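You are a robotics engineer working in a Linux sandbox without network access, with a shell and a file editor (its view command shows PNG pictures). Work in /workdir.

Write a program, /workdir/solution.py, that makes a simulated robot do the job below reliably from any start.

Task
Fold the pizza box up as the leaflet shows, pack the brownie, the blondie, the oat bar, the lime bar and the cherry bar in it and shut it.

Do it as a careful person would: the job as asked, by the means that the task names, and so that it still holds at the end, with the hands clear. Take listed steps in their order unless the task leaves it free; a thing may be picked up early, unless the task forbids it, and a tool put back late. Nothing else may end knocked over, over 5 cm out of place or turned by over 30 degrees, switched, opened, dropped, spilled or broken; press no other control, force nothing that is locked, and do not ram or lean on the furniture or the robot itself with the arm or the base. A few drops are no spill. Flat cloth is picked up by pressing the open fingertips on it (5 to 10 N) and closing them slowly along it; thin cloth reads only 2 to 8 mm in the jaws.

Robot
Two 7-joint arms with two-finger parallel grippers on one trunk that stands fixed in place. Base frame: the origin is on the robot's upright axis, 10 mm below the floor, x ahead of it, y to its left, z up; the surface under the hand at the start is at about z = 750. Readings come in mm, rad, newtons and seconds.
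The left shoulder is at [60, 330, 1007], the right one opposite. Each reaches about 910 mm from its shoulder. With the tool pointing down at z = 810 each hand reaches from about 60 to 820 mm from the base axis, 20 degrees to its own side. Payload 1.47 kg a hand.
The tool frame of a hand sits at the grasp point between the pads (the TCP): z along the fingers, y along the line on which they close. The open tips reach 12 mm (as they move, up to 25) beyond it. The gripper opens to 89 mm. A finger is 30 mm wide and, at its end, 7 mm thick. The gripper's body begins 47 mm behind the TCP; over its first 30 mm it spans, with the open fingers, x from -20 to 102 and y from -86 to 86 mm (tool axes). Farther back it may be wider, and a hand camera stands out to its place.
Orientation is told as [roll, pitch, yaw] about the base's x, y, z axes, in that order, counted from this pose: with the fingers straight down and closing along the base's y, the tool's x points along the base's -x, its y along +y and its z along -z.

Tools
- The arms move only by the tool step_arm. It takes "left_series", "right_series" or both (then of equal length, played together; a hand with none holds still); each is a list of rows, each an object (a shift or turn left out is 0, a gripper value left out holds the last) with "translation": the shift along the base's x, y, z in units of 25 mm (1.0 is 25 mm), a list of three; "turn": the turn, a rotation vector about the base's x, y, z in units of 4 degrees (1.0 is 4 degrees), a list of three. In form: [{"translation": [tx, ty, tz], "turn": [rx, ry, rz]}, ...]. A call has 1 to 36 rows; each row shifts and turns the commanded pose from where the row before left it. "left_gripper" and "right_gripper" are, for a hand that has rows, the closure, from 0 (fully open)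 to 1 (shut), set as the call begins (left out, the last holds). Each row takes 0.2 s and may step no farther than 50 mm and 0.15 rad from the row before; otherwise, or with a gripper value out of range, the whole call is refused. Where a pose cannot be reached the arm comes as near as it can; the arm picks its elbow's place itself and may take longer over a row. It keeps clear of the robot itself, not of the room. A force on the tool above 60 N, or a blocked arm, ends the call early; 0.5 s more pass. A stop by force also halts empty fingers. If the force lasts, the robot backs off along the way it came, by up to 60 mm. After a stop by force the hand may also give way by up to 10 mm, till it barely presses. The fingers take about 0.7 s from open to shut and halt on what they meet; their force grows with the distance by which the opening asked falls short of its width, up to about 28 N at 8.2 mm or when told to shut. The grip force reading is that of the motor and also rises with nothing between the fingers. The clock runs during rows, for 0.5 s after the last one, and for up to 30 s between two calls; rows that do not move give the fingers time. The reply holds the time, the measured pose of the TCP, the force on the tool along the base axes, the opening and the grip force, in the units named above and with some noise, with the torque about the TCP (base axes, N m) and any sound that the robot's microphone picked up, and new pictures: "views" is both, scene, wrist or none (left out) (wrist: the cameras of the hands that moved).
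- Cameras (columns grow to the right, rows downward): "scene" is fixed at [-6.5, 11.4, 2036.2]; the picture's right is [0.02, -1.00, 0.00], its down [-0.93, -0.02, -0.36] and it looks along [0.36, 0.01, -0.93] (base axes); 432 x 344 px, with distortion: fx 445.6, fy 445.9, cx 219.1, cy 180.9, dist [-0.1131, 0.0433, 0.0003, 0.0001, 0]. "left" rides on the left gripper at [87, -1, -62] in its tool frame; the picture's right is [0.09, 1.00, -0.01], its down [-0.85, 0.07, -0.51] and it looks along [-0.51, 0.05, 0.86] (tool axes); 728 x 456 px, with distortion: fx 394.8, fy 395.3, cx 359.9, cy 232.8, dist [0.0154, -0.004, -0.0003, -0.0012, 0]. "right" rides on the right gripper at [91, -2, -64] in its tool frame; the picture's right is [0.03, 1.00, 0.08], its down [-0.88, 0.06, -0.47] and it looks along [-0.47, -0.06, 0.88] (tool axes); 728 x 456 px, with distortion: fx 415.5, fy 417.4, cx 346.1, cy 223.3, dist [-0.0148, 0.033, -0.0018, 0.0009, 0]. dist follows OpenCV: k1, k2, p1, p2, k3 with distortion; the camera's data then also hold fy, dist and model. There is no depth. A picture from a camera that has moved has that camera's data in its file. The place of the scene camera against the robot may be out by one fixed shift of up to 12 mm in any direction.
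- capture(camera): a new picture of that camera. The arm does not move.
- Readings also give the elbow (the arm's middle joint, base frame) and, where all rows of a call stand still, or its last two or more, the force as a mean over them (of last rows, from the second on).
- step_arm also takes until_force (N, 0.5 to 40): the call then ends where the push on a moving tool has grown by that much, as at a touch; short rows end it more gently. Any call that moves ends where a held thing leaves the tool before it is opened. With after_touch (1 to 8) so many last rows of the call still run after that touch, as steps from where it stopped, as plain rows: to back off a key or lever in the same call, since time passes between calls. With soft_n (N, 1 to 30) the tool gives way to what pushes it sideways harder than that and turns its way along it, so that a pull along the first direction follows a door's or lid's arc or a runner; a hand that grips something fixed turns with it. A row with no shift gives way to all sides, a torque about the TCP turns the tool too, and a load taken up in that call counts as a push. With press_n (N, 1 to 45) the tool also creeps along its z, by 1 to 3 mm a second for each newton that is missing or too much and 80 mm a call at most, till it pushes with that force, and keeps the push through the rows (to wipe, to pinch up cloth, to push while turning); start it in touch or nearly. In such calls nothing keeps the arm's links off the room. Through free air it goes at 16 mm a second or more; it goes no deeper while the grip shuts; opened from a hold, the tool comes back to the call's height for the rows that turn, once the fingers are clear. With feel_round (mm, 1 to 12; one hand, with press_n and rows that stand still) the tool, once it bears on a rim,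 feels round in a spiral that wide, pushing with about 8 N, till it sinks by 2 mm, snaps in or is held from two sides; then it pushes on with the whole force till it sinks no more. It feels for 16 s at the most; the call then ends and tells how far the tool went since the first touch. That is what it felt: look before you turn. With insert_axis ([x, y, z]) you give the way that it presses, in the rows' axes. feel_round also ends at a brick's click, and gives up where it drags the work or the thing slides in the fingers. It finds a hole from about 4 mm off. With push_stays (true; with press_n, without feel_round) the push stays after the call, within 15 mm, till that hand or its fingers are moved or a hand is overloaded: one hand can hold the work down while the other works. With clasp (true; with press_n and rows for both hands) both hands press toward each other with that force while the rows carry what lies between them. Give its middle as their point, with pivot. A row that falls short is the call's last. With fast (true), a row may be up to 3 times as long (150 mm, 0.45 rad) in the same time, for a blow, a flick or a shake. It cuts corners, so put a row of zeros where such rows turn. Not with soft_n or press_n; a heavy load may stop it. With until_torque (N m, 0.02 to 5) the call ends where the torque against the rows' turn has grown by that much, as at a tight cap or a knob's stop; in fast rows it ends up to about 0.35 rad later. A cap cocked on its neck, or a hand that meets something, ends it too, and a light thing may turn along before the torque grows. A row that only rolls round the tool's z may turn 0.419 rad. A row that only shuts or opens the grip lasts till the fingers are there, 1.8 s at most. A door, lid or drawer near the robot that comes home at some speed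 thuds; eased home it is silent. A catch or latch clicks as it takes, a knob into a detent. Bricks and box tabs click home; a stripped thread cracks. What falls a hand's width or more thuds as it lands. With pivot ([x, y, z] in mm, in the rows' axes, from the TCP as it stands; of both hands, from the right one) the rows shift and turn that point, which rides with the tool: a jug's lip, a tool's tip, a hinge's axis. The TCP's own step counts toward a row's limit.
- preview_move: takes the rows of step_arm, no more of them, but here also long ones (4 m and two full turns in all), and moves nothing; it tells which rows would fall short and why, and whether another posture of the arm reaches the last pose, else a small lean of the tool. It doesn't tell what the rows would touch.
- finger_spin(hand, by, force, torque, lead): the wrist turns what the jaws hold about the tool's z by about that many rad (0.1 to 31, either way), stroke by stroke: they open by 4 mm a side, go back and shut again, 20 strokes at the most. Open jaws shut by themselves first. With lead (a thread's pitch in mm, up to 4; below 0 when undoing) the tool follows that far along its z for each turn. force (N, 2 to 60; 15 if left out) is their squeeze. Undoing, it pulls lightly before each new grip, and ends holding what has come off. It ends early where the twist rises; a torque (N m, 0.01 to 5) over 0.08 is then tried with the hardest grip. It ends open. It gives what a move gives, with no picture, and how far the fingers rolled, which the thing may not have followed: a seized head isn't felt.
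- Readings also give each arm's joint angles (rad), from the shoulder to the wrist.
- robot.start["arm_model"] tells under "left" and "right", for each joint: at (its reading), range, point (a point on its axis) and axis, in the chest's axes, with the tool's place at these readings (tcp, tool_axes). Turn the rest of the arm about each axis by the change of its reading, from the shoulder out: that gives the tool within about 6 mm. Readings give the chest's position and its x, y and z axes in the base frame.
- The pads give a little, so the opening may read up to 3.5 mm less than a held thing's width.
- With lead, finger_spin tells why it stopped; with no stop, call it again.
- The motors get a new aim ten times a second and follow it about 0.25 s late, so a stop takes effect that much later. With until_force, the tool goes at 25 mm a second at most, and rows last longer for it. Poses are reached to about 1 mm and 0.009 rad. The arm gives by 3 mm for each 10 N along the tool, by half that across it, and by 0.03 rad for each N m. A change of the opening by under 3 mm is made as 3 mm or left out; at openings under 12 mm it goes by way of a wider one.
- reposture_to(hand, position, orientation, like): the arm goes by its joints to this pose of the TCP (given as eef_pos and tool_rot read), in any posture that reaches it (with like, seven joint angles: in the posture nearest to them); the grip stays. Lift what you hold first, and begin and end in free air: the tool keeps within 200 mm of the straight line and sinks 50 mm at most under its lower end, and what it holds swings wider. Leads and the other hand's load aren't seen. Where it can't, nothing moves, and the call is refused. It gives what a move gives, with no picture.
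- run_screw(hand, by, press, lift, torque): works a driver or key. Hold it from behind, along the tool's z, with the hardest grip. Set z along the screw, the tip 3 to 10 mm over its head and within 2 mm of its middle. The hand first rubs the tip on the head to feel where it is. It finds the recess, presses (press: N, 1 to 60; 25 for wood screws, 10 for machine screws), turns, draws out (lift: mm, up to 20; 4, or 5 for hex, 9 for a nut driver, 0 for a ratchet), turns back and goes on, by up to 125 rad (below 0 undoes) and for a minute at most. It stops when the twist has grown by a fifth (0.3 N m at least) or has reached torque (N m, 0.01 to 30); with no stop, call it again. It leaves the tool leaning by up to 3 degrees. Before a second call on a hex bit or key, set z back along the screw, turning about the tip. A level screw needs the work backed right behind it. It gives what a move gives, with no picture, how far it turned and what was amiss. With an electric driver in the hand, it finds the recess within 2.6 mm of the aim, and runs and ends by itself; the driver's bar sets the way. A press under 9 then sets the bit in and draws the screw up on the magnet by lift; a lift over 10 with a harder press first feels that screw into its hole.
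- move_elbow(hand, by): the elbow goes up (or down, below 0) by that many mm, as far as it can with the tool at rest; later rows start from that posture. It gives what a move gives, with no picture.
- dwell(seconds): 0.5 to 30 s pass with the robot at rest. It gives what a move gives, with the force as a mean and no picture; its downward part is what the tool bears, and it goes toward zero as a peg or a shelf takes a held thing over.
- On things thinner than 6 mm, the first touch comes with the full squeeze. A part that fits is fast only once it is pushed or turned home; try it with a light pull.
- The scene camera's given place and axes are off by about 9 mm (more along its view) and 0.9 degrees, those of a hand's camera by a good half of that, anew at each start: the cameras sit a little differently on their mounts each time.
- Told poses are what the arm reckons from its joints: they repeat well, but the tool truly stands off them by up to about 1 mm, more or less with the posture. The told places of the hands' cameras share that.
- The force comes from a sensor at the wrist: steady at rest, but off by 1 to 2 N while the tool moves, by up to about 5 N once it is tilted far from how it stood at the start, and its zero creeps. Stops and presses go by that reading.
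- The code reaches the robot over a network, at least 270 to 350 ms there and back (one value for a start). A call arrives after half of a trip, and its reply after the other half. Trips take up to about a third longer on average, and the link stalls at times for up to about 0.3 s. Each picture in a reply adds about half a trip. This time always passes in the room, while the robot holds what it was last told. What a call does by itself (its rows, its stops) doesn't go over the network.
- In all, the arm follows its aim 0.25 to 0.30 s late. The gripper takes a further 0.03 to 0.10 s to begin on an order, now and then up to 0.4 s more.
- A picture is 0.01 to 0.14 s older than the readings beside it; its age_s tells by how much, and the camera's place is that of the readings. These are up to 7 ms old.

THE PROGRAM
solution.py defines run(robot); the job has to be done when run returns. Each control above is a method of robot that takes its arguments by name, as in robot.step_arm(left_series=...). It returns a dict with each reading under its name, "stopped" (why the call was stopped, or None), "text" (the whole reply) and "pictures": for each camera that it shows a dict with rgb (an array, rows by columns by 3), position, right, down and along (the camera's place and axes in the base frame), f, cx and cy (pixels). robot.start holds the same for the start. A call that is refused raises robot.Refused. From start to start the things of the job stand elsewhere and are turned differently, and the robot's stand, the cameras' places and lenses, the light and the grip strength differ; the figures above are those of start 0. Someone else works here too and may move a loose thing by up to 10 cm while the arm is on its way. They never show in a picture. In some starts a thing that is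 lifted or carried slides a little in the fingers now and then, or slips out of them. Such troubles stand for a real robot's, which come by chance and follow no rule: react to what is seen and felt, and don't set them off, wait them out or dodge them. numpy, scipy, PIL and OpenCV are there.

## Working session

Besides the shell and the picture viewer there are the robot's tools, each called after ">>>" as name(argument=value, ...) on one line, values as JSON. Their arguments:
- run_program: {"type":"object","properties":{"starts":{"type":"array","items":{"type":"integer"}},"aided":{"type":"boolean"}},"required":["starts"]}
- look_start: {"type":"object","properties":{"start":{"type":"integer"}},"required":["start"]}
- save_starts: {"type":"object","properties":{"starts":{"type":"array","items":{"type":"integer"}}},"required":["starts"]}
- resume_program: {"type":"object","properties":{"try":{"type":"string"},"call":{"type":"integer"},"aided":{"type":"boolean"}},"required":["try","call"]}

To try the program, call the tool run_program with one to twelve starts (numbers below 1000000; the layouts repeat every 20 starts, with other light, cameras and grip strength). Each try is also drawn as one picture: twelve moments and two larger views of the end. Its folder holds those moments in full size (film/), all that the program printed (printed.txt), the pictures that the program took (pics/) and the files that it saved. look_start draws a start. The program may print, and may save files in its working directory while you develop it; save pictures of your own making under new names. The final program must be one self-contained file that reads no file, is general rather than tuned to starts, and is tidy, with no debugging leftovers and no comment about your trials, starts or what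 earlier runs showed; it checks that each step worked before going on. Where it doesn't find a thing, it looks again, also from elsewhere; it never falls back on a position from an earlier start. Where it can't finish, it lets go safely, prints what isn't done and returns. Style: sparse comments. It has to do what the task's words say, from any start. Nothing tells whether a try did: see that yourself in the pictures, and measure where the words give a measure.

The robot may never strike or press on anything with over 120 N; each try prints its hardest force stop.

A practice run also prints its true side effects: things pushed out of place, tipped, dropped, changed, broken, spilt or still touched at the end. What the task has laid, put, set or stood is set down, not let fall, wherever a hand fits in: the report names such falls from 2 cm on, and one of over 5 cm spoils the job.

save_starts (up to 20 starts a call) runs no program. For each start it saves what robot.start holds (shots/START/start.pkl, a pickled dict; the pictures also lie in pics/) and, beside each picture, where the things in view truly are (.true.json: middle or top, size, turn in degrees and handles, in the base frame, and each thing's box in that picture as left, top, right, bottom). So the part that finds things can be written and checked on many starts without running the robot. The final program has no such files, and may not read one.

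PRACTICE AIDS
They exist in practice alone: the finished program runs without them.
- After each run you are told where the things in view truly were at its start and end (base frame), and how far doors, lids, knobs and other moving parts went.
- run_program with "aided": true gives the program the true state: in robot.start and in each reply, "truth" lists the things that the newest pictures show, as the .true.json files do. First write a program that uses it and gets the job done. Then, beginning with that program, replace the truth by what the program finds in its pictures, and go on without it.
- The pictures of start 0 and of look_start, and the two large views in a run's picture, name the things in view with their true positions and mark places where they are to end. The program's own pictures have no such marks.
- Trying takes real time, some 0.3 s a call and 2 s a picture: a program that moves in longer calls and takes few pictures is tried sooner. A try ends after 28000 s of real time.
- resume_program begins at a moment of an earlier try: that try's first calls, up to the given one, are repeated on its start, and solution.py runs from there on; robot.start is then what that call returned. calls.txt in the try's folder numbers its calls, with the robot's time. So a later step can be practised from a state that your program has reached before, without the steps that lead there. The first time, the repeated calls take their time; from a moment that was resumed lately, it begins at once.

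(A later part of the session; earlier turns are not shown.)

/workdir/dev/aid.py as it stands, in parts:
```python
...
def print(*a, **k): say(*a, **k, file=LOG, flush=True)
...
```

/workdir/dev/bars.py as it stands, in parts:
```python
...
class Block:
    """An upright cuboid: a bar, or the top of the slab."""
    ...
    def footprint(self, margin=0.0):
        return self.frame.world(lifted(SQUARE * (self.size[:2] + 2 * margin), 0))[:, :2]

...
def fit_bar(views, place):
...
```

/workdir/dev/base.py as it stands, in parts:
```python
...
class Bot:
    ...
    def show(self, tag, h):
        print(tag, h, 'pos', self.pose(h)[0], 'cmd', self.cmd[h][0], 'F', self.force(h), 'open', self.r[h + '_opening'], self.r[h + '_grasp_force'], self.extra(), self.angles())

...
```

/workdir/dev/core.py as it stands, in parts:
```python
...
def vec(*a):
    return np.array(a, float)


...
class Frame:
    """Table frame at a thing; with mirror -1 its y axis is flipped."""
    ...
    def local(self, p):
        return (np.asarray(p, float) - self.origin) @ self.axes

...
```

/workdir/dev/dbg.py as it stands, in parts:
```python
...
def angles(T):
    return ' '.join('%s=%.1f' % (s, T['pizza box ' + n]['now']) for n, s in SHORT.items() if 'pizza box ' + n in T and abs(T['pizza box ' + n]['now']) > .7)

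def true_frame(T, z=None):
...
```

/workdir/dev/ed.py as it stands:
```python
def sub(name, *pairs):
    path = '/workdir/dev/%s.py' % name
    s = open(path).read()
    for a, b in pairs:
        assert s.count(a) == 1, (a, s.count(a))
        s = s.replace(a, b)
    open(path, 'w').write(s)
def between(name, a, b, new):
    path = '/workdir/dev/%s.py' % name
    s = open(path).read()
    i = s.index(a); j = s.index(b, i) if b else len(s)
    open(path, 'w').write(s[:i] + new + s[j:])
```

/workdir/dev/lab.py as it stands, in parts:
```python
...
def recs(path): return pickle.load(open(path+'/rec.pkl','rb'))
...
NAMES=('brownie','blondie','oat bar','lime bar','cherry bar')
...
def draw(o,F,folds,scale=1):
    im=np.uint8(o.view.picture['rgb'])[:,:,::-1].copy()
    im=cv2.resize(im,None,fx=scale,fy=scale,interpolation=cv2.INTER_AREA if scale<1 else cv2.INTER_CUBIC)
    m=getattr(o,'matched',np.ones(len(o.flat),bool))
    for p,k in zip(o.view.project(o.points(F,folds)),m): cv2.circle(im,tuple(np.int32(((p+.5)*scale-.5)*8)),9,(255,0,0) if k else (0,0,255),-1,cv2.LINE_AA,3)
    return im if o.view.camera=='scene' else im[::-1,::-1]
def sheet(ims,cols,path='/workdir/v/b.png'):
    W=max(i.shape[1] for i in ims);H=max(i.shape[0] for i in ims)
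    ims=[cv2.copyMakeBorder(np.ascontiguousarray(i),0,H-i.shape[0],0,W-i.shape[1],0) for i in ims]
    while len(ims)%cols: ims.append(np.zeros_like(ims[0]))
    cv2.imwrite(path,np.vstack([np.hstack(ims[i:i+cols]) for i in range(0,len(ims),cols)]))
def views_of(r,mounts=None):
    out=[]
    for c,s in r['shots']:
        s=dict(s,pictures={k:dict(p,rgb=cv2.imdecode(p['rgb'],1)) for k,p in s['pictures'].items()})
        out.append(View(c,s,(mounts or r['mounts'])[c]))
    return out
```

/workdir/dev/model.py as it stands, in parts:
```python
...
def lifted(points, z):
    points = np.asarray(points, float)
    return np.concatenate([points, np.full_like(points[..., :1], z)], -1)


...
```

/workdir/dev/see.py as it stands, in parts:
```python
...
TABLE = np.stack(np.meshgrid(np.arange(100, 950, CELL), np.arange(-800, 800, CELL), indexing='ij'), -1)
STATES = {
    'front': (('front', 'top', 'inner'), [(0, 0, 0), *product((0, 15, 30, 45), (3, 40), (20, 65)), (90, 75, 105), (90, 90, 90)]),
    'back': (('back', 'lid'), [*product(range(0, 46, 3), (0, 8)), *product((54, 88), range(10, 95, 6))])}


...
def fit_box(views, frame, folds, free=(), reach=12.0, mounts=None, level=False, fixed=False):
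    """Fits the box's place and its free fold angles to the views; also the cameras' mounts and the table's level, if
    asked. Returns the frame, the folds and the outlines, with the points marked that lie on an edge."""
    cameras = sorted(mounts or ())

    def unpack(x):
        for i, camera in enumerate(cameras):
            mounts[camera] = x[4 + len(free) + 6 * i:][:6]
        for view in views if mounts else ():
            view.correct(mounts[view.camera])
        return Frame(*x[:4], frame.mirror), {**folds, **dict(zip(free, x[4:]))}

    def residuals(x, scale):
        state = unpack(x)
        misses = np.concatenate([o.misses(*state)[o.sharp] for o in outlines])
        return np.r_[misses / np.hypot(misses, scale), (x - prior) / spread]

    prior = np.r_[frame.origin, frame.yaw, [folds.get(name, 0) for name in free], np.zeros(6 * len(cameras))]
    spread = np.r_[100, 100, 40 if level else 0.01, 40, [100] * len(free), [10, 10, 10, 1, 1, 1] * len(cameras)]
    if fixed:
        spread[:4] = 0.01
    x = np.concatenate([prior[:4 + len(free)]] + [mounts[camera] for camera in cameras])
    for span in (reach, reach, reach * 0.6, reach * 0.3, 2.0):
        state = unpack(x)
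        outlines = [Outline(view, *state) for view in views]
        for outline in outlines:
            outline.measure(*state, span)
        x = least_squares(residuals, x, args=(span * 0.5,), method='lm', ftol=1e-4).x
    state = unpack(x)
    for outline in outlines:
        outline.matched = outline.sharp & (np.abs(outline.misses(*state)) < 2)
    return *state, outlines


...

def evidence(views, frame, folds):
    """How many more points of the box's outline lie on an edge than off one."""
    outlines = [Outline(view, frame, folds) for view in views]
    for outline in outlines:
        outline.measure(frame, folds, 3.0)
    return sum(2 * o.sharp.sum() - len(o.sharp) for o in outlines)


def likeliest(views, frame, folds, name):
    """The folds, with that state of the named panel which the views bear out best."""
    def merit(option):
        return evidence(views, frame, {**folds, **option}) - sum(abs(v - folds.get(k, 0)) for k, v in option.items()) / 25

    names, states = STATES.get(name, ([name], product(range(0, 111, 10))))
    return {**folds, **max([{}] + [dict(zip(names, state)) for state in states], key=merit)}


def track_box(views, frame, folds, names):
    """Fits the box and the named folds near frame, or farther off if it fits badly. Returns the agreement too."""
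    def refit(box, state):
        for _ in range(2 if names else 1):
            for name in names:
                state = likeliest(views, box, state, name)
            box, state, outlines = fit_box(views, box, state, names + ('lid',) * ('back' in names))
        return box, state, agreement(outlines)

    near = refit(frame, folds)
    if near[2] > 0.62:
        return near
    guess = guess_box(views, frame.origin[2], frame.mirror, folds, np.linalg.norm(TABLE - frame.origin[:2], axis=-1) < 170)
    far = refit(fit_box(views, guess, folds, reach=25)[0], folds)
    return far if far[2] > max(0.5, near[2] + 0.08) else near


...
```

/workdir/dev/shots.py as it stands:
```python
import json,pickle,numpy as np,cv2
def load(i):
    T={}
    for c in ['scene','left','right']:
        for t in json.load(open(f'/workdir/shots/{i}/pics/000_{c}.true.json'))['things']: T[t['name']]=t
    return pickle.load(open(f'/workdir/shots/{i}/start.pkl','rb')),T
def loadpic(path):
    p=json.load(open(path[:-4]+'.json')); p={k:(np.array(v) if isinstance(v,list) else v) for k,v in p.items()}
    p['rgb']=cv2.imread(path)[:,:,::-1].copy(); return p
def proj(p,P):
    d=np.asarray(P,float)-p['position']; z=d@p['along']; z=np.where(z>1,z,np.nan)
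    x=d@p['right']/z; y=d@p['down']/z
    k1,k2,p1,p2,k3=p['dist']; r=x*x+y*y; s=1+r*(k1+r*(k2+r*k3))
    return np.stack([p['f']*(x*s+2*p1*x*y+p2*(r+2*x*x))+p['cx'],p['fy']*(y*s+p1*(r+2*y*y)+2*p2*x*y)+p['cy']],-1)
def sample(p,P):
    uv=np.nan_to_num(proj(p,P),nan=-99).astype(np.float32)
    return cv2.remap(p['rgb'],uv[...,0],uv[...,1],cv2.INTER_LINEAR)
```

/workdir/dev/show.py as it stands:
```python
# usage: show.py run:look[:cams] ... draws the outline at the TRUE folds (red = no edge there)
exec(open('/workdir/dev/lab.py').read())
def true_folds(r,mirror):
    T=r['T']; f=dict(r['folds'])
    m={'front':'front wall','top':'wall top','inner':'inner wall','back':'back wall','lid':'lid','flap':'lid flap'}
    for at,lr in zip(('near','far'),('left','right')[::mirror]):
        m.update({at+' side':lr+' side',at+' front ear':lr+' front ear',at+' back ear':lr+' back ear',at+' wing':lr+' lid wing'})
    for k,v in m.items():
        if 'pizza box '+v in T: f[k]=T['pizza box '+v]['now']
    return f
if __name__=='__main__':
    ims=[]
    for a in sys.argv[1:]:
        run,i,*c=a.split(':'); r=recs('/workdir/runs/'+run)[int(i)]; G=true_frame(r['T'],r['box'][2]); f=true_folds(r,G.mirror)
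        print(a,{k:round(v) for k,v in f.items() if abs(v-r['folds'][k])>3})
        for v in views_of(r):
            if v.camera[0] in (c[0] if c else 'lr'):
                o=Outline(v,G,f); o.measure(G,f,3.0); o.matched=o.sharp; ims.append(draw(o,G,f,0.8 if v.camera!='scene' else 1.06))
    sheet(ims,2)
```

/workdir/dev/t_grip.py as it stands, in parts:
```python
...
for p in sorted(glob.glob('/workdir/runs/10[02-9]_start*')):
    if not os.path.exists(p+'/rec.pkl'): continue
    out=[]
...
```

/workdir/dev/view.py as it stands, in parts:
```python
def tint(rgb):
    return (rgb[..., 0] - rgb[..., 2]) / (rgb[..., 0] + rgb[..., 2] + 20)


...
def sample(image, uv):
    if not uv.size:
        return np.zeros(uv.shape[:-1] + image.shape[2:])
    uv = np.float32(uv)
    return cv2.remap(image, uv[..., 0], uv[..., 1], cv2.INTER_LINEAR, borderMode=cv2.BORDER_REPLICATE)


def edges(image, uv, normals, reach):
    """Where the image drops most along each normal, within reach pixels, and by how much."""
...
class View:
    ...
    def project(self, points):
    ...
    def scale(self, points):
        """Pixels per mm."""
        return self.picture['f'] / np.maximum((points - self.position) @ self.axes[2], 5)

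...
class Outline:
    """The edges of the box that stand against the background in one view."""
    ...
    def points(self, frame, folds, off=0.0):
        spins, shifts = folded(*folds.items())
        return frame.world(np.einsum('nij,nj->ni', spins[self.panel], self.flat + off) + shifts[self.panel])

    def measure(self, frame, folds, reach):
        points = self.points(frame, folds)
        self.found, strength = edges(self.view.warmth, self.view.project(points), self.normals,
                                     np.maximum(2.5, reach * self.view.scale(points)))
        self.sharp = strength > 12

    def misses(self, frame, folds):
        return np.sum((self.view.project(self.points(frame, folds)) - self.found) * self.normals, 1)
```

View /workdir/v/b.png

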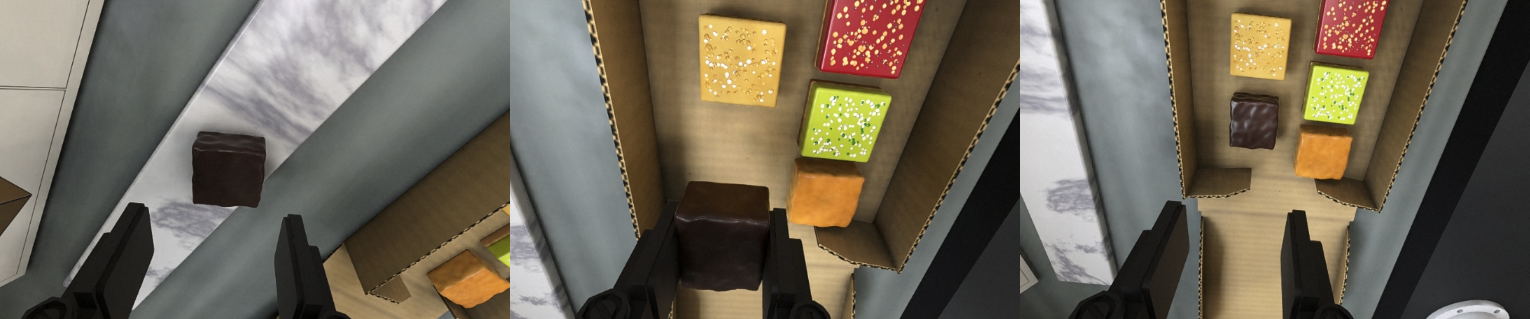

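```bash
cd /workdir; grep -m1 slab runs/102_start7/log.txt; python3 - <<'E'
exec(open('/workdir/dev/lab.py').read())
R=recs('/workdir/runs/102_start7')
r=R[25]; print(r['T'].get('brownie'), [x['T'].get('marble slab') for x in R if 'marble slab' in x['T']][0], r['state']['slab'])
vs=views_of(r); F=Frame(*r['box'])
for v in vs: v.tray=F
t=r['T']['brownie']
for z in (0,12):
    b=fit_bar(vs,vec(*t['centre'][:2],F.origin[2]+z)); print(z,b.quality,b.place,b.size)
S=Block(*r['state']['slab'])
ims=[]
for v in vs+views_of(R[0])[:2]:
    im=np.uint8(v.picture['rgb'])[:,:,::-1].copy()
    cv2.polylines(im,[np.int32(v.project(lifted(S.footprint(),S.place[2])))],True,(0,0,255),1)
    ims.append(cv2.resize(im,None,fx=.7,fy=.7))
sheet(ims,3)
E
```

```text
  err [ 0.2 -0.2  0.7] ('left', 'right', 'scene') slab [725.4  52.7 745.7] [ 72.2 418.2   0. ] 0.68 goal [476.  -24.  733.7] 0.0 leaflet 837.3548088916502 -0.5
{'name': 'brownie', 'centre': [712.0, -173.0, 757.0], 'size': [41.0, 41.0, 22.0], 'yaw': -176.0, 'tilt': 0, 'foot_top_z': [745.0, 768.0]} {'name': 'marble slab', 'centre': [721.0, -5.0, 739.0], 'size': [422.0, 73.0, 12.0], 'yaw': -96.0, 'tilt': 0, 'foot_top_z': [733.0, 745.0]} (np.float64(725.3548088916502), np.float64(52.675817645189944), np.float64(745.7246158534966), np.float64(-5.562795905036061), (np.float64(72.1680365063632), np.float64(418.1835599821041), np.float64(0.0)))
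0 0.40744466 [ 701.7 -175.   733.7] [42.  42.  21.6]
12 0.832276 [ 710.6 -173.9  745.7] [37.9 37.9 20.8]
```

View /workdir/v/b.png

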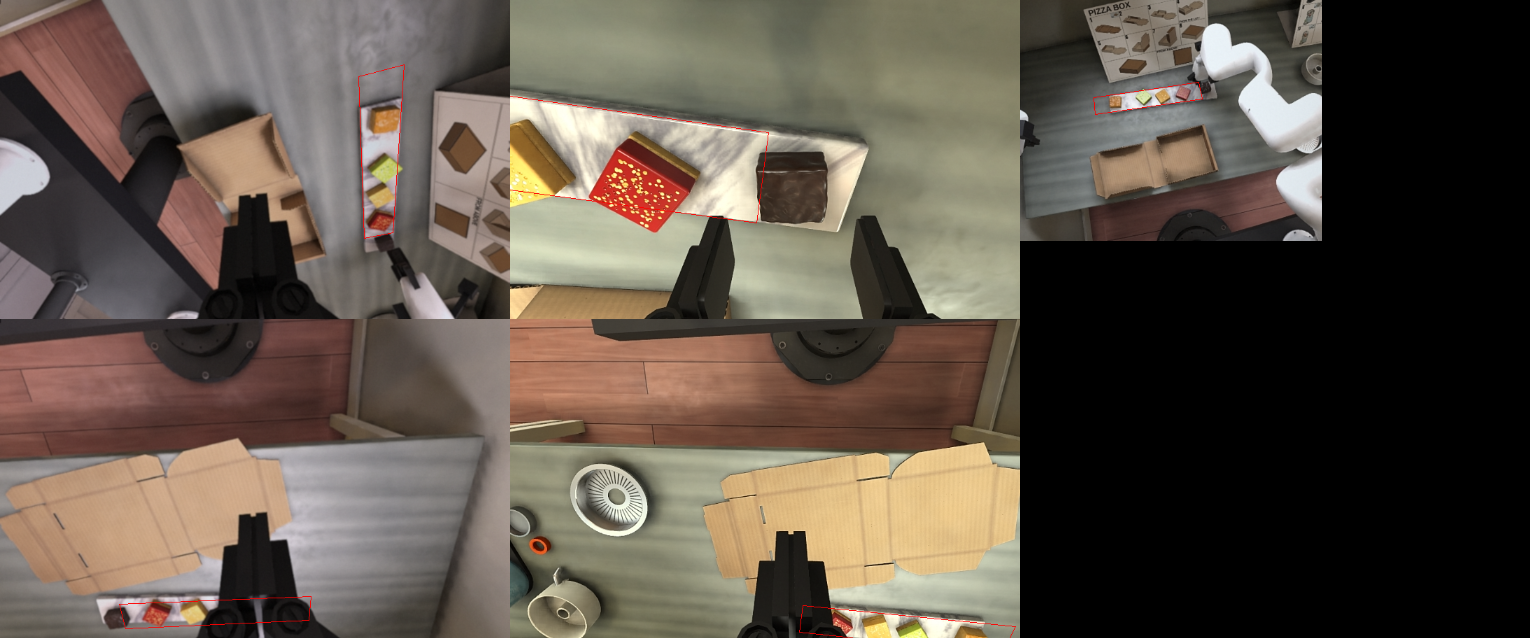

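```bash
cd /workdir && cat > dev/t_foot.py <<'E'
exec(open('/workdir/dev/lab.py').read())
from multiprocessing import Pool
def job(p):
    out=[]
    for i,r in enumerate(recs(p)):
        s=r['shots'][0][1]
        if r['stage']!='pack_bar' or s['left_opening']<80 or s['right_opening']<80: continue
        vs=views_of(r); F=Frame(*r['box'])
        for v in vs: v.tray=F
        for n in NAMES:
            t=r['T'].get(n)
            if not t or abs(t['foot_top_z'][0]-F.origin[2]-12)>3: continue
            q=[fit_bar(vs,vec(*t['centre'][:2],F.origin[2]+z)).quality for z in (12,0)]
            out.append(q)
    return p,np.array(out)
with Pool(8) as P:
    for p,o in P.map(job,[p for p in sorted(glob.glob('/workdir/runs/10[02]_start*'))]):
        if len(o): print(p[14:],len(o),'min true %.2f'%o[:,0].min(),'max wrong %.2f'%o[:,1].max(),'min diff %.2f'%(o[:,0]-o[:,1]).min(),'mean diff %.2f'%(o[:,0]-o[:,1]).mean())
E
nproc; time python3 dev/t_foot.py
```

```text
2
100_start0 17 min true 0.64 max wrong 0.77 min diff -0.12 mean diff 0.24
100_start19 18 min true 0.75 max wrong 0.85 min diff -0.00 mean diff 0.14
100_start5 30 min true 0.77 max wrong 0.86 min diff -0.00 mean diff 0.31
100_start9 21 min true 0.66 max wrong 0.68 min diff 0.10 mean diff 0.22
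102_start11 15 min true 0.86 max wrong 0.77 min diff 0.15 mean diff 0.28
102_start12 18 min true 0.84 max wrong 0.85 min diff -0.00 mean diff 0.27
102_start17 16 min true 0.84 max wrong 0.84 min diff 0.00 mean diff 0.26
102_start19 16 min true 0.74 max wrong 0.84 min diff -0.01 mean diff 0.12
102_start21 15 min true 0.86 max wrong 0.67 min diff 0.25 mean diff 0.38
102_start7 22 min true 0.78 max wrong 0.85 min diff 0.00 mean diff 0.28
real	0m34.105s
user	1m3.981s
sys	0m1.350s
```

```bash
cd /workdir && python3 dev/show.py 102_start19:42:lrs 102_start17:42:l
```

```text
102_start19:42:lrs {'top': 94, 'inner': 86, 'back': 9, 'lid': 5, 'near back ear': 85}
102_start17:42:l {'top': 94, 'inner': 85, 'lid': 6}
```

View /workdir/v/b.png

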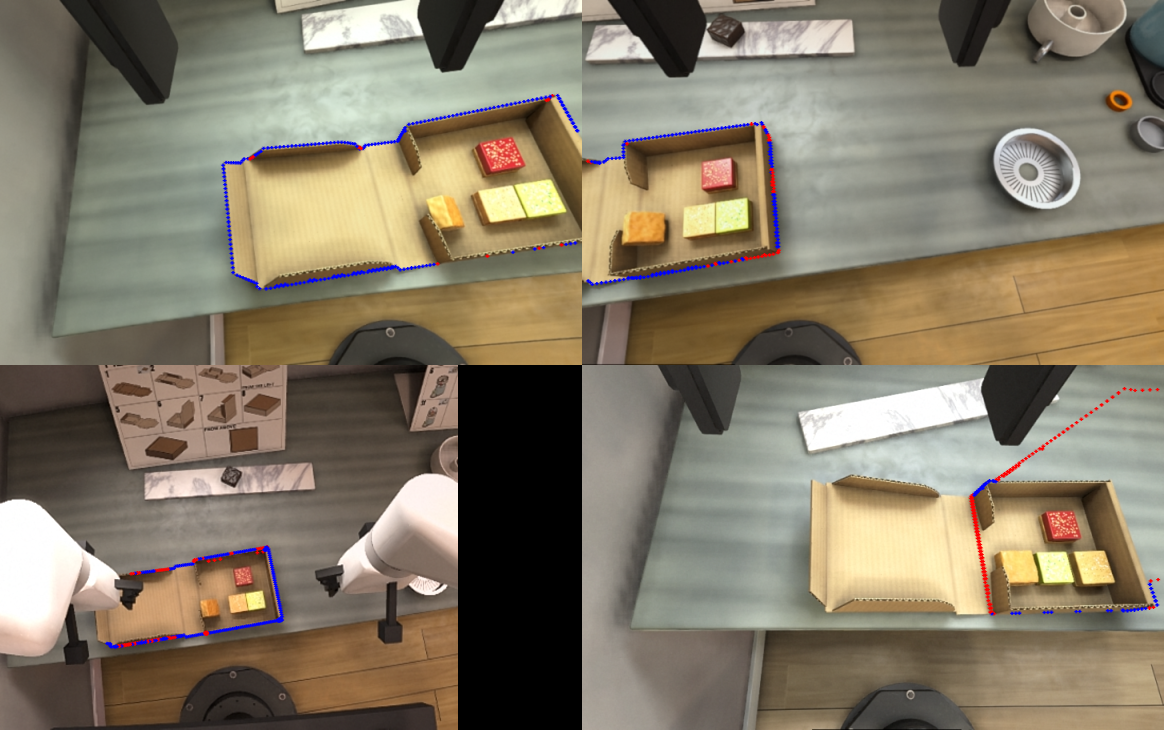

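```bash
cd /workdir && for s in 17 19; do sed -n '/^fold_flap/,/^shut_lid/p' runs/102_start$s/log.txt | grep -E '^  L|^[a-z]' | cut -c1-120 | sed 's/  */ /g' | grep -v pack_bar; done; python3 - <<'E'
exec(open('/workdir/dev/lab.py').read())
for s in (17,19):
    r=recs('/workdir/runs/102_start%d'%s)[42]; print({k:round(v) for k,v in r['folds'].items()}); print(angles(r['T']))
E
```

```text
fold_flap 
 L22 t=638 ok 0.71 moved 3.5 err [-0.9 1.7] -0.1 bw=4 b:4 l:5
 L23 t=687 ok 0.82 moved 1.5 err [-0.5 0.9] 0.0 bw=7 lid=6 fl=53 b:8 f:54 l:5
fold_wings 
 L24 t=756 ok 0.78 moved 1.7 err [-0.8 1.4] 0.1 lid=6 Rw=101 b:7 nw:175 fw:95 l:7
 L25 t=773 ok 0.54 moved 1.2 err [-0.4 0.5] 0.2 b:99 l:78
 L26 t=794 ok 0.52 moved 10.8 err [-1. 10.4] -0.2 
 L30 t=858 ok 0.52 moved 9.8 err [-1. 10.] -0.3 
 L34 t=922 ok 0.53 moved 11.7 err [-1.1 10.4] -0.2 
 L38 t=986 ok 0.49 moved 12.6 err [-1. 10.4] -0.2 
 L42 t=1051 ok 0.53 moved 7.8 err [-1. 10.2] -0.2 
 L45 t=1102 ok 0.87 moved 9.5 err [-1.3 1.6] 0.1 b:7 l:8
 L46 t=1111 ok 0.73 moved 0.5 err [-1.3 1.9] -0.1 
shut_lid 
fold_flap 
 L22 t=603 ok 0.86 moved 0.6 err [0.1 1.1] -0.1 bw=5 b:7 l:2
 L23 t=652 ok 0.79 moved 1.6 err [ 0.5 -0.1] -0.1 bw=7 lid=4 fl=53 b:7 f:52 l:5
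fold_wings 
 L24 t=718 ok 0.71 moved 0.4 err [ 0.7 -0.3] -0.1 bw=9 lid=5 Rw=101 b:8 nw:108 fw:96 l:5
 L25 t=738 ok 0.52 moved 2.3 err [-0.1 0.7] 0.1 b:87 l:90
 L26 t=758 ok 0.55 moved 5.8 err [0. 0.5] -0.7 
 L30 t=822 ok 0.55 moved 9.7 err [-0.2 9.8] -0.9 
 L34 t=884 ok 0.55 moved 8.8 err [-0.1 17.1] -0.4 
 L38 t=945 ok 0.54 moved 0.6 err [-0. 17.5] -0.4 
 L42 t=1009 ok 0.54 moved 10.2 err [ 0.1 17.5] -0.7 
 L45 t=1070 ok 0.78 moved 19.6 err [-0.7 -0.5] -0.1 b:3 l:14
 L46 t=1084 ok 0.75 moved 1.1 err [-0.4 0.4] -0.2 
shut_lid 
{'floor': 0, 'front': 90, 'top': 90, 'inner': 90, 'back': 99, 'lid': 78, 'flap': 54, 'near side': 92, 'near front ear': 95, 'near back ear': 95, 'near wing': 101, 'far side': 92, 'far front ear': 95, 'far back ear': 95, 'far wing': 101}
Ls=91.2 Lbe=97.4 fw=89.4 wt=93.7 iw=85.4 lid=6.0 Lw=101.0 Rw=101.2 fl=53.0
{'floor': 0, 'front': 90, 'top': 90, 'inner': 90, 'back': 87, 'lid': 90, 'flap': 52, 'near side': 92, 'near front ear': 95, 'near back ear': 95, 'near wing': 101, 'far side': 92, 'far front ear': 95, 'far back ear': 95, 'far wing': 101}
Lbe=84.7 fw=89.4 wt=93.6 iw=85.5 bw=9.0 lid=4.8 Lw=100.2 Rw=100.7 fl=52.8
```

```bash
cd /workdir && python3 - <<'E'
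exec(open('/workdir/dev/lab.py').read())
ims=[]
for s in (17,19):
    r=recs('/workdir/runs/102_start%d'%s)[25]; F=Frame(*r['box']); vs=views_of(r)
    for f in (r['folds'],{**r['folds'],'back':88,'lid':88}):
        print(s,round(f['back']),round(f['lid']),[evidence([v],F,f) for v in vs])
    if s==17:
      for v in vs:
        o=Outline(v,F,r['folds']); o.measure(F,r['folds'],3.0); o.matched=o.sharp; ims.append(draw(o,F,r['folds'],0.7 if v.camera!='scene' else .93))
sheet(ims,3)
E
```

```text
17 7 7 [np.int64(109), np.int64(46), np.int64(113)]
17 88 88 [np.int64(76), np.int64(105), np.int64(81)]
19 8 5 [np.int64(114), np.int64(39), np.int64(81)]
19 88 88 [np.int64(72), np.int64(118), np.int64(58)]
```

View /workdir/v/b.png

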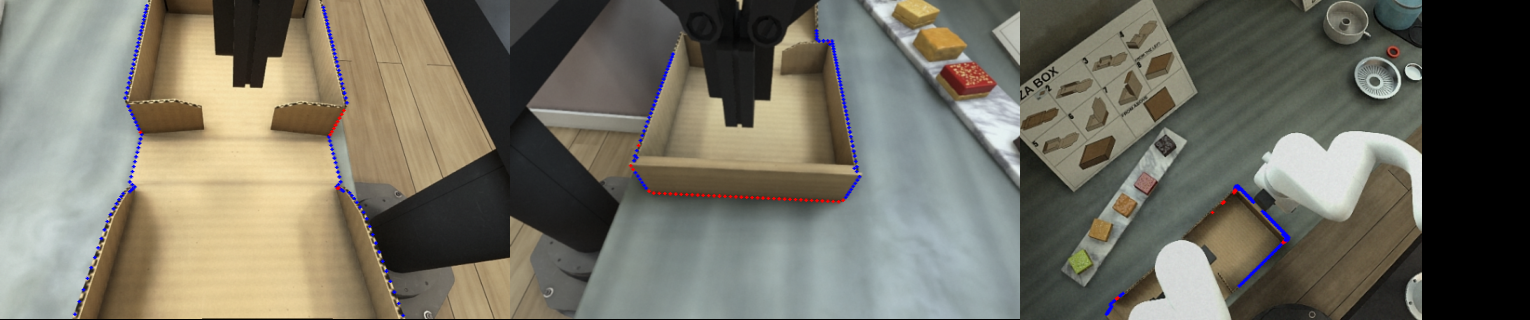

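```bash
cd /workdir && cat > dev/t_edge.py <<'E'
exec(open('/workdir/dev/show.py').read().replace("__name__=='__main__'","False"))
from multiprocessing import Pool
def tfolds(R,mirror):
    out=[];T={}
    for r in R:
        T={**T,**r['T']}; out.append(true_folds(dict(r,T=T),mirror))
    return out
def job(p):
    R=recs(p); out=[]; FF=tfolds(R,R[-1]['box'][4])
    for r,f in list(zip(R,FF))[4::2]:
        if not r['box']: continue
        G=true_frame(r['T'],r['box'][2])
        if G is None: continue
        for v in views_of(r):
            o=Outline(v,G,f); P=o.points(G,f)
            if not len(P): continue
            uv=v.project(P); sc=v.scale(P)
            for k,off in enumerate((0,10,-10)):
                u=uv+o.normals*(off*sc)[:,None]
                found,st=edges(v.warmth,u,o.normals,np.maximum(2.5,3*sc))
                gap=np.maximum(2,1.5*sc)[:,None]
                a,b=(sample(v.rgb,(found+s*gap*o.normals)[:,None])[:,0] for s in (-1,1))
                out.append(np.c_[np.full(len(st),k),st,a.mean(1),b.mean(1),tint(a)-tint(b),np.full(len(st),v.camera=='scene')])
    return np.vstack(out)
if __name__=='__main__':
    with Pool(2) as P: D=np.vstack(P.map(job,[p for p in sorted(glob.glob('/workdir/runs/10[02]_start*'))]))
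    np.save('/workdir/v/edge.npy',D)
E
time python3 dev/t_edge.py; python3 - <<'E'
import numpy as np
D=np.load('/workdir/v/edge.npy'); k,st,a,b,dt,sc=D.T
for name,c in [('st>12',st>12),('st>8',st>8),('st>5&dt>.05',(st>5)&(dt>.05)),('st>4&dt>.04',(st>4)&(dt>.04)),('st>5&dt>.07',(st>5)&(dt>.07)),('st>3&dt>.06',(st>3)&(dt>.06)),('st>8&dt>.04',(st>8)&(dt>.04)),('st*dt>.4',st*dt*(st>0)>.4),('st*dt>.6',st*dt*(st>0)>.6)]:
    print(name,[['%.2f'%c[(k==i)&(sc==s)].mean() for i in range(3)] for s in (0,1)])
E
```

```text
st>12 [['0.84', '0.01', '0.04'], ['0.83', '0.05', '0.14']]
st>8 [['0.92', '0.02', '0.06'], ['0.90', '0.07', '0.17']]
st>5&dt>.05 [['0.87', '0.01', '0.00'], ['0.88', '0.08', '0.03']]
st>4&dt>.04 [['0.88', '0.01', '0.00'], ['0.89', '0.08', '0.03']]
st>5&dt>.07 [['0.85', '0.01', '0.00'], ['0.87', '0.08', '0.02']]
st>3&dt>.06 [['0.86', '0.01', '0.00'], ['0.88', '0.08', '0.03']]
st>8&dt>.04 [['0.86', '0.01', '0.00'], ['0.87', '0.07', '0.03']]
st*dt>.4 [['0.90', '0.01', '0.00'], ['0.90', '0.08', '0.03']]
st*dt>.6 [['0.89', '0.01', '0.00'], ['0.89', '0.08', '0.03']]
real	0m13.317s
user	0m20.878s
sys	0m1.087s
```

```bash
cd /workdir && cat > dev/t_track.py <<'E'
exec(open('/workdir/dev/t_edge.py').read().replace("\nif __name__=='__main__'","\nif False"))
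if len(sys.argv)>2: exec(open(sys.argv[2]).read())
def flipped(r,f):
    n=r['free']; g=dict(r['folds'])
    for k in n:
        if 'side' in k:
            up=f[k]>50; g[k]=14 if up else 93
            for e in ('front','back'): g[k.split()[0]+' '+e+' ear']=0 if up else -43
        if 'wing' in k: g[k]=14 if f[k]>50 else 101
        if k=='flap': g[k]=0
        if k=='front': g.update(dict(front=30,top=40,inner=65) if f[k]>70 else dict(front=90,top=90,inner=90))
        if k=='back' and r['stage']=='shut_lid': g.update(dict(back=54,lid=58) if f[k]>70 else dict(back=88,lid=94))
    return g
def job(p):
    R=recs(p); out=[]; FF=tfolds(R,R[-1]['box'][4])
    for i,(r,f) in enumerate(zip(R,FF)):
        if 'free' not in r: continue
        G=true_frame(r['T'],r['box'][2])
        if G is None: continue
        prior=dict(r['folds'])
        if r['stage']!='shut_lid' and prior['lid']>45 or r['stage']=='shut_lid' and prior['lid']>45 and prior['lid']!=94 and f['lid']<45: prior.update(back=f['back'],lid=f['lid'])
        if sys.argv[1]=='flip':
            g=flipped(dict(r,folds=prior),f)
            if g==prior: continue
            prior=g
        t=time.time()
        b,g,m=track_box(views_of(r),Frame(*r['box']),prior,tuple(r['free']))
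        e=G.local(b.origin)[:2]
        out.append((p[14:],i,r['stage'],m,e,b.yaw-G.yaw,{k:(round(g[k]),round(f[k])) for k in tuple(r['free'])+('lid',)*('back' in r['free'])},time.time()-t))
    return out
if __name__=='__main__':
    with Pool(2) as P: D=sum(P.map(job,[p for p in sorted(glob.glob('/workdir/runs/1??_start*')) if os.path.exists(p+'/rec.pkl') and p[14:17] in os.environ.get('RUNS','101 102')],1),[])
    E=np.array([np.linalg.norm(d[4]) for d in D]); M=np.array([d[3] for d in D])
    print(len(D),'pos err 50/90/98',np.percentile(E,(50,90,98)),'yaw 90',np.percentile([abs(d[5]) for d in D],90).round(2),'match 2/10/50',[round(x,2) for x in np.percentile(M,(2,10,50))],'time',np.mean([d[7] for d in D]).round(2))
    for d in D:
        if np.linalg.norm(d[4])>4 or any(abs(a-b)>12 for a,b in d[6].values()) or d[3]<.4: print(d[0],d[1],d[2],'%.2f'%d[3],d[4],{k:v for k,v in d[6].items() if abs(v[0]-v[1])>12})
E
time python3 dev/t_track.py same
```

```text
324 pos err 50/90/98 [1.  2.1 2.5] yaw 90 0.38 match 2/10/50 [np.float64(0.43), np.float64(0.58), np.float64(0.76)] time 2.3
102_start11 22 fold_wings 0.76 [-1.  0.] {'far wing': (153, 101)}
102_start12 22 fold_wings 0.70 [ 1.9 -0. ] {'near wing': (56, 101)}
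102_start12 26 fold_wings 0.65 [ 2.1 -0.1] {'near wing': (76, 103), 'far wing': (169, 103)}
102_start17 24 fold_wings 0.78 [-0.8  1.4] {'near wing': (175, 101)}
102_start17 25 fold_wings 0.54 [-0.4  0.5] {'back': (99, 8), 'lid': (78, 6)}
102_start19 25 fold_wings 0.52 [-0.1  0.7] {'back': (87, 9), 'lid': (90, 5)}
102_start19 40 pack_bar 0.33 [ 0.3 18. ] {}
102_start19 48 pack_bar 0.38 [-0.5  1.6] {}
102_start21 15 fold_sides 0.42 [0.5 0.2] {'far side': (120, 42)}
102_start21 31 fold_wings 0.79 [-0.8  0.8] {'near wing': (168, 101), 'far wing': (158, 101)}
102_start21 32 fold_wings 0.55 [0.2 0.3] {'back': (97, 8), 'lid': (80, 6)}
102_start21 39 pack_bar 0.37 [0.2 1.2] {}
102_start21 54 shut_lid 0.66 [ 0.6 -0.4] {'back': (42, 8)}
102_start21 55 shut_lid 0.67 [-1.1  0.8] {'back': (43, 8)}
102_start21 57 shut_lid 0.74 [-0.3 -1. ] {'back': (39, 8)}
102_start21 58 shut_lid 0.29 [-0.7  0.3] {}
102_start21 61 shut_lid 0.33 [-0.   0.3] {}
102_start21 62 shut_lid 0.07 [-11.5  58.5] {}
102_start4 24 crease_wings 0.61 [ 1.6 -0.1] {'near wing': (193, 58)}
102_start4 29 crease_wings 0.61 [ 1.2 -0.6] {'near wing': (220, 58)}
real	6m41.374s
user	12m15.150s
sys	0m1.609s
```

```bash
cd /workdir && cp dev/see.py dev/old_see.py && cp dev/view.py dev/old_view.py && cp dev/fold.py dev/old_fold6.py && cp dev/pack.py dev/old_pack3.py && python3 - <<'E'
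import sys; sys.path.insert(0,'dev')
from ed import *
sub('view', ("self.sharp = strength > 12", "self.sharp = strength > 8"),
("""    def misses(self, frame, folds):
        return np.sum((self.view.project(self.points(frame, folds)) - self.found) * self.normals, 1)
""", """    def misses(self, frame, folds):
        return np.sum((self.view.project(self.points(frame, folds)) - self.found) * self.normals, 1)

    def evidence(self, frame, folds):
        \"\"\"How much more of the outline lies on an edge than off one; edges that coincide count once.\"\"\"
        self.measure(frame, folds, 3.0)
        points = self.points(frame, folds)
        uv = self.view.project(points)
        crowd = np.maximum(0, 1 - np.linalg.norm(uv[:, None] - uv, axis=-1) / (8 * self.view.scale(points))).sum(1)
        return np.sum((1.6 * self.sharp - 0.6) / crowd)
"""))
sub('see', ("""STATES = {
    'front': (('front', 'top', 'inner'), [(0, 0, 0), *product((0, 15, 30, 45), (3, 40), (20, 65)), (90, 75, 105), (90, 90, 90)]),
    'back': (('back', 'lid'), [*product(range(0, 46, 3), (0, 8)), *product((54, 88), range(10, 95, 6))])}
""", """LAID_OPEN = list(product(range(0, 55, 3), (0, 8)))
STATES = {
    'front': (('front', 'top', 'inner'), [(0, 0, 0), *product((0, 15, 30, 45), (3, 40), (20, 65)), (90, 75, 105), (90, 90, 90)]),
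    'back': (('back', 'lid'), LAID_OPEN),
    'lid': (('back', 'lid'), [*LAID_OPEN, *product((42, 56, 72, 88), range(16, 95, 6))])}
"""),
("""        x = least_squares(residuals, x, args=(span * 0.5,), method='lm', ftol=1e-4).x
    state""", """        x = least_squares(residuals, x, args=(span * 0.5,), method='lm', ftol=1e-4).x
        x[angles] = np.clip(x[angles], prior[angles] - 15, prior[angles] + 15)
    state"""),
("    cameras = sorted(mounts or ())\n", "    cameras, angles = sorted(mounts or ()), slice(4, 4 + len(free))\n"),
("x[4 + len(free) + 6 * i:][:6]", "x[angles.stop + 6 * i:][:6]"),
("dict(zip(free, x[4:]))", "dict(zip(free, x[angles]))"),
("[prior[:4 + len(free)]]", "[prior[:angles.stop]]"),
("[100] * len(free)", "[25] * len(free)"),
("""        return evidence(views, frame, {**folds, **option}) - sum(abs(v - folds.get(k, 0)) for k, v in option.items()) / 25
""", """        state = {**folds, **option}
        return (sum(Outline(view, frame, state).evidence(frame, state) for view in views)
                - sum(abs(angle - folds[name]) for name, angle in option.items()) / 40)
"""),
("names + ('lid',) * ('back' in names))", "free)"),
("    near = refit(frame, folds)\n", "    free = sorted({*names, *(('back', 'lid') if {'back', 'lid'} & {*names} else ())})\n    near = refit(frame, folds)\n"))
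between('see', 'def evidence(', 'def likeliest(', '')
s=open('dev/t_track.py').read()
s=s.replace("prior,tuple(r['free']))","prior,tuple('lid' if n=='back' and r['stage']=='shut_lid' else n for n in r['free']))")
open('dev/t_track.py','w').write(s)
E
time RUNS=102 python3 dev/t_track.py same
```

```text
246 pos err 50/90/98 [1.2 2.1 2.6] yaw 90 0.39 match 2/10/50 [np.float64(0.52), np.float64(0.66), np.float64(0.81)] time 2.05
102_start12 22 fold_wings 0.76 [ 2.  -0.4] {'near wing': (55, 101)}
102_start12 26 fold_wings 0.69 [ 2.2 -0.9] {'near wing': (54, 103)}
102_start17 48 pack_bar 0.79 [-0.5  4.1] {}
102_start17 50 shut_lid 0.75 [-1.   1.3] {'back': (23, 8)}
102_start19 38 pack_bar 0.71 [ 0.1 12.3] {}
102_start21 31 fold_wings 0.86 [-0.3  0.2] {'far wing': (118, 101)}
102_start21 54 shut_lid 0.71 [ 0.7 -0.4] {'back': (42, 8)}
102_start21 55 shut_lid 0.75 [-1.1  0.8] {'back': (43, 8)}
102_start21 57 shut_lid 0.77 [-0.4 -1.1] {'back': (56, 8), 'lid': (6, 21)}
102_start21 58 shut_lid 0.37 [0.1 1. ] {}
102_start21 62 shut_lid 0.06 [-2.4 54. ] {}
102_start4 29 crease_wings 0.64 [ 2.2 -0.5] {'near wing': (183, 58)}
real	4m23.922s
user	8m18.972s
sys	0m1.164s
```

```bash
cd /workdir && grep -n "LAID_OPEN\|def evidence\|strength > " dev/see.py dev/view.py && time RUNS=102 python3 dev/t_track.py flip
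```

```text
dev/see.py:5:LAID_OPEN = list(product(range(0, 55, 3), (0, 8)))
dev/see.py:8:    'back': (('back', 'lid'), LAID_OPEN),
dev/see.py:9:    'lid': (('back', 'lid'), [*LAID_OPEN, *product((42, 56, 72, 88), range(16, 95, 6))])}
dev/view.py:127:        self.sharp = strength > 8
dev/view.py:132:    def evidence(self, frame, folds):
101 pos err 50/90/98 [1.2 1.8 2.1] yaw 90 0.41 match 2/10/50 [np.float64(0.61), np.float64(0.66), np.float64(0.75)] time 3.14
102_start12 9 fold_sides 0.66 [ 1.7 -0.5] {'near side': (80, 94), 'far side': (111, 94)}
102_start12 13 crease_front 0.61 [ 0.8 -0.2] {'front': (31, 45)}
102_start12 22 fold_wings 0.76 [ 2.  -0.4] {'near wing': (55, 101)}
102_start12 26 fold_wings 0.70 [ 2.  -0.8] {'near wing': (56, 103)}
102_start17 9 fold_sides 0.78 [0.5 1.5] {'near side': (124, 94), 'far side': (139, 94)}
102_start17 50 shut_lid 0.75 [-1.   1.3] {'back': (23, 8)}
102_start19 9 fold_sides 0.67 [ 1.  -0.5] {'near side': (113, 93), 'far side': (130, 94)}
102_start21 10 fold_sides 0.76 [ 0.3 -0. ] {'near side': (115, 94)}
102_start21 11 fold_sides 0.74 [ 0.3 -0. ] {'near side': (140, 94)}
102_start21 13 fold_sides 0.81 [0.8 0.1] {'near side': (119, 94)}
102_start21 14 fold_sides 0.69 [ 0.3 -0.1] {'near side': (132, 94)}
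102_start21 15 fold_sides 0.52 [0.6 0.2] {'near side': (125, 94)}
102_start21 16 fold_sides 0.72 [0.3 0.3] {'near side': (135, 96), 'far side': (137, 94)}
102_start21 31 fold_wings 0.85 [-0.3  0.2] {'far wing': (122, 101)}
102_start21 55 shut_lid 0.75 [-1.1  0.8] {'back': (43, 8)}
102_start21 57 shut_lid 0.77 [-0.5 -1.1] {'back': (56, 8), 'lid': (6, 21)}
102_start7 9 fold_sides 0.65 [ 0.7 -0.4] {'near side': (66, 94), 'far side': (130, 94)}
real	2m46.511s
user	5m14.964s
sys	0m0.834s
```

```bash
cd /workdir && for s in 4 21 7 17; do echo == $s; grep -E '^crease_[sw]|^fold_sides|loaded|  pry|released|FAILED|flat \[' runs/102_start$s/log.txt | grep -v 'ear flat' | cut -c1-170 | sed 's/  */ /g' | head -$([ $s = 4 ] && echo 28 || echo 16); done
```

```text
== 4
crease_sides 
 loaded [-148.8 0.6 -1. ] F[-39 0 0] [150.1 1.8 0.1] F[41 0 4] 
 pry [-146. 0.9 15.7] F[-1 0 0] [147.9 -0.1 15.7] F[1 1 0] Ls=21 Rs=18 
 released [-154. -0.7 7. ] F[0 0 0] [153.8 1.7 6.9] F[0 0 0] 
fold_sides 
 flat [-64.5 0.1 11.9] F[-4 0 25] [50.3 0.8 4.3] F[-1 1 39] Ls=161 Lfe=-79 Lbe=-79 
 flat [-53. -1.7 4.2] F[ 2 -1 40] [67.8 -1.3 11.2] F[ 6 -2 29] Ls=94 Rs=161 Lfe=-44 Rfe=-79 Lbe=-44 Rbe=-79 
 loaded [ 0.2 -207.1 0.2] F[ 1 -21 2] [-2.3 50.9 4.2] F[ 0 12 46] 
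 pry [ 1.7 -204.6 17.7] F[0 0 0] [-2.4 51.3 4.4] F[ 1 1 45] wt=3 iw=15 
 released [ 0.6 -213.3 7.7] F[0 0 0] [-2.3 50.7 4.4] F[ 1 1 44] 
crease_wings 
 loaded [-137.4 238.7 -1.5] F[-34 0 0] [136.7 240.5 0.3] F[34 2 6] 
 pry [-134.1 241.4 14.2] F[0 0 0] [137.2 239.4 12.4] F[0 0 1] Lw=5 Rw=5 
 released [-142.1 239.5 8.2] F[0 0 0] [141.5 239.9 7.7] F[0 0 0] 
FAILED Failure('the near wing stands at 3 degrees') [('crease_wings', 1197)] []
crease_wings 1
 loaded [-136.9 240.9 -0. ] F[-35 -1 2] [136.4 240.3 0.6] F[35 1 4] Lw=7 
 pry [-133.7 242.4 14.1] F[0 0 0] [137. 239.6 13. ] F[0 0 0] Lw=58 Rw=7 
 released [-141.5 240.8 8.5] F[ 0 -1 0] [142. 240.1 8.4] F[0 0 0] 
FAILED Failure('the near wing stands at 193 degrees') [('crease_wings', 1197)] []
crease_wings 2
 loaded [-67.1 233.5 5.4] F[0 0 1] [122.6 238.4 2.1] F[ 6 2 23] Lw=15 Rw=-0 
 pry [-96.3 241. 5.2] F[0 0 0] [136.7 239.9 13.4] F[0 0 0] Lw=20 Rw=5 
 released [-103.6 239.4 8.4] F[ 0 -1 0] [142.1 240.4 8.4] F[0 0 0] 
FAILED Failure('the far wing stands at 2 degrees') [('crease_wings', 1197)] []
== 21
crease_sides 
 loaded [-148.6 0.6 0.2] F[-38 0 0] [149.8 0.4 0.5] F[38 1 4] ['ELBOW 391']
 pry [-146.9 1.4 16.3] F[0 0 1] [147.9 -1.8 17.4] F[0 0 0] Ls=16 Rs=11 
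 released [-154.8 -0.7 9.1] F[0 1 1] [153.7 -0.9 8.5] F[0 0 0] Ls=11 
fold_sides 
 flat [-65.2 0.4 10.7] F[-6 1 25] [54.3 2.1 4.3] F[ 3 -1 39] Ls=161 Lfe=-79 Lbe=-79 
 flat [-47.9 3.2 4.4] F[ 0 0 30] [63.2 2.3 4.3] F[ 0 3 25] Ls=94 Rs=8 Lfe=-44 Lbe=-44 
FAILED Failure('the far side stands at 8 degrees') [] []
fold_sides 1
 loaded [-101.8 1.1 0.4] F[-38 -1 3] [149. 0.9 0.8] F[38 1 4] Ls=111 
 pry [-102.7 1.8 3.4] F[0 0 0] [148.5 -0.7 16.6] F[0 0 0] Ls=94 Rs=42 
 released [-108.8 0.3 7.2] F[0 0 0] [154.3 1.1 8.6] F[0 0 0] 
 flat [-65.6 -0. 12. ] F[-5 1 26] [50. 0.8 4.2] F[ 0 1 39] Ls=161 Lfe=-79 Lbe=-79 
 flat [-51.6 2.2 4.4] F[-1 -3 47] [67.3 -0.8 11.3] F[ 6 -1 30] Ls=96 Rs=162 Lfe=-45 Rfe=-79 Lbe=-45 Rbe=-79 
 loaded [ 0. -206.6 0.2] F[ 0 -20 3] [-1.6 54.3 4.2] F[ 1 14 48] 
 pry [ 2.2 -204.5 17.7] F[0 1 0] [-1.7 53.7 4.2] F[ 1 4 48] wt=13 iw=3 
== 7
crease_sides 
 loaded [-148.7 0.5 0.3] F[-39 0 1] [149.3 0.5 -0.1] F[39 1 4] 
 pry [-145.7 2. 16. ] F[0 0 0] [148.3 -1.7 17.4] F[0 0 0] Ls=20 Rs=18 
 released [-154.5 0.5 7.8] F[0 0 0] [154.7 -0.5 8.9] F[0 0 0] 
fold_sides 
 flat [-64.6 0.3 11.7] F[-3 0 25] [50. 1.2 4. ] F[-1 1 39] Ls=161 Lfe=-79 Lbe=-79 
 flat [-52.5 -1.9 4.3] F[ 2 -1 40] [64.4 0.1 11.4] F[ 0 3 33] Ls=94 Rs=162 Lfe=-44 Rfe=-79 Lbe=-44 Rbe=-79 
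 loaded [ -0.3 -207.3 0. ] F[ 1 -20 1] [-1.6 51.4 4. ] F[ 1 11 45] 
 pry [ 1.8 -204.2 17.6] F[0 0 0] [-1.5 51.9 4. ] F[ 2 1 43] iw=17 
 released [ 0.4 -213.6 8.4] F[0 0 0] [-1.5 51.2 4. ] F[ 2 1 43] 
crease_wings 
 loaded [-137.3 239.6 -1.1] F[-34 0 0] [135.8 241.2 0. ] F[33 1 6] 
 pry [-133.8 241.2 14.6] F[0 0 0] [136.5 240.6 11.8] F[0 0 0] Lw=22 Rw=14 
 released [-142.5 240.4 8.7] F[0 0 0] [142. 241.1 7.5] F[0 1 0] 
 flat [-68.9 241.7 4.9] F[-2 2 9] [ 44.2 240.3 4.1] F[-7 2 41] lid=2 Lw=172 
 flat [-49.1 237.1 4.4] F[ 0 -2 36] [ 65.6 239.7 3.9] F[ 0 0 11] Lw=101 Rw=172 
== 17
crease_sides 
 loaded [-149.5 -0.6 -0.5] F[-40 -2 1] [148.5 0.5 -0.2] F[37 1 4] 
 pry [-146.2 0.3 16.4] F[0 0 0] [149.2 -2.7 17.2] F[0 0 0] Ls=20 Rs=17 
 released [-154.9 -0.7 8.2] F[0 0 0] [154.7 -0.2 7.6] F[0 0 0] 
fold_sides 
 flat [-68.8 0. 16.2] F[-12 -1 34] [48.8 1.6 4.1] F[-3 3 39] Ls=161 Lfe=-79 Lbe=-79 
 flat [-53.6 -1.1 4.4] F[ 2 -2 39] [67.1 1.1 16.6] F[ 1 6 40] Ls=94 Rs=162 Lfe=-44 Rfe=-79 Lbe=-44 Rbe=-79 
 loaded [ -0.2 -207.3 0.4] F[ -2 -21 6] [ 0. 51.2 4. ] F[-3 11 44] 
 pry [ 1.4 -204.4 17.2] F[-1 0 0] [ 0.1 51.5 3.9] F[-2 1 43] iw=18 
 released [ -0.3 -212.5 8.1] F[0 0 0] [-0.1 51.1 3.9] F[-2 1 43] 
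crease_wings 
 loaded [-136.9 239.9 -2.1] F[-35 -1 1] [135.7 240.3 -0. ] F[35 1 3] 
 pry [-133.9 241.4 13.7] F[0 0 0] [136.7 239.1 13.4] F[0 1 0] Lw=20 Rw=16 
 released [-141.6 240. 8.1] F[0 0 0] [142. 240.3 8.8] F[0 1 0] 
 flat [-67.6 240.1 4.7] F[-3 -1 9] [ 44. 240.6 4. ] F[-4 1 42] lid=3 Lw=172 
 flat [-49. 237.5 4.3] F[ 0 -2 37] [ 67. 239.1 4.4] F[ 2 -1 11] Lw=101 Rw=172 
```

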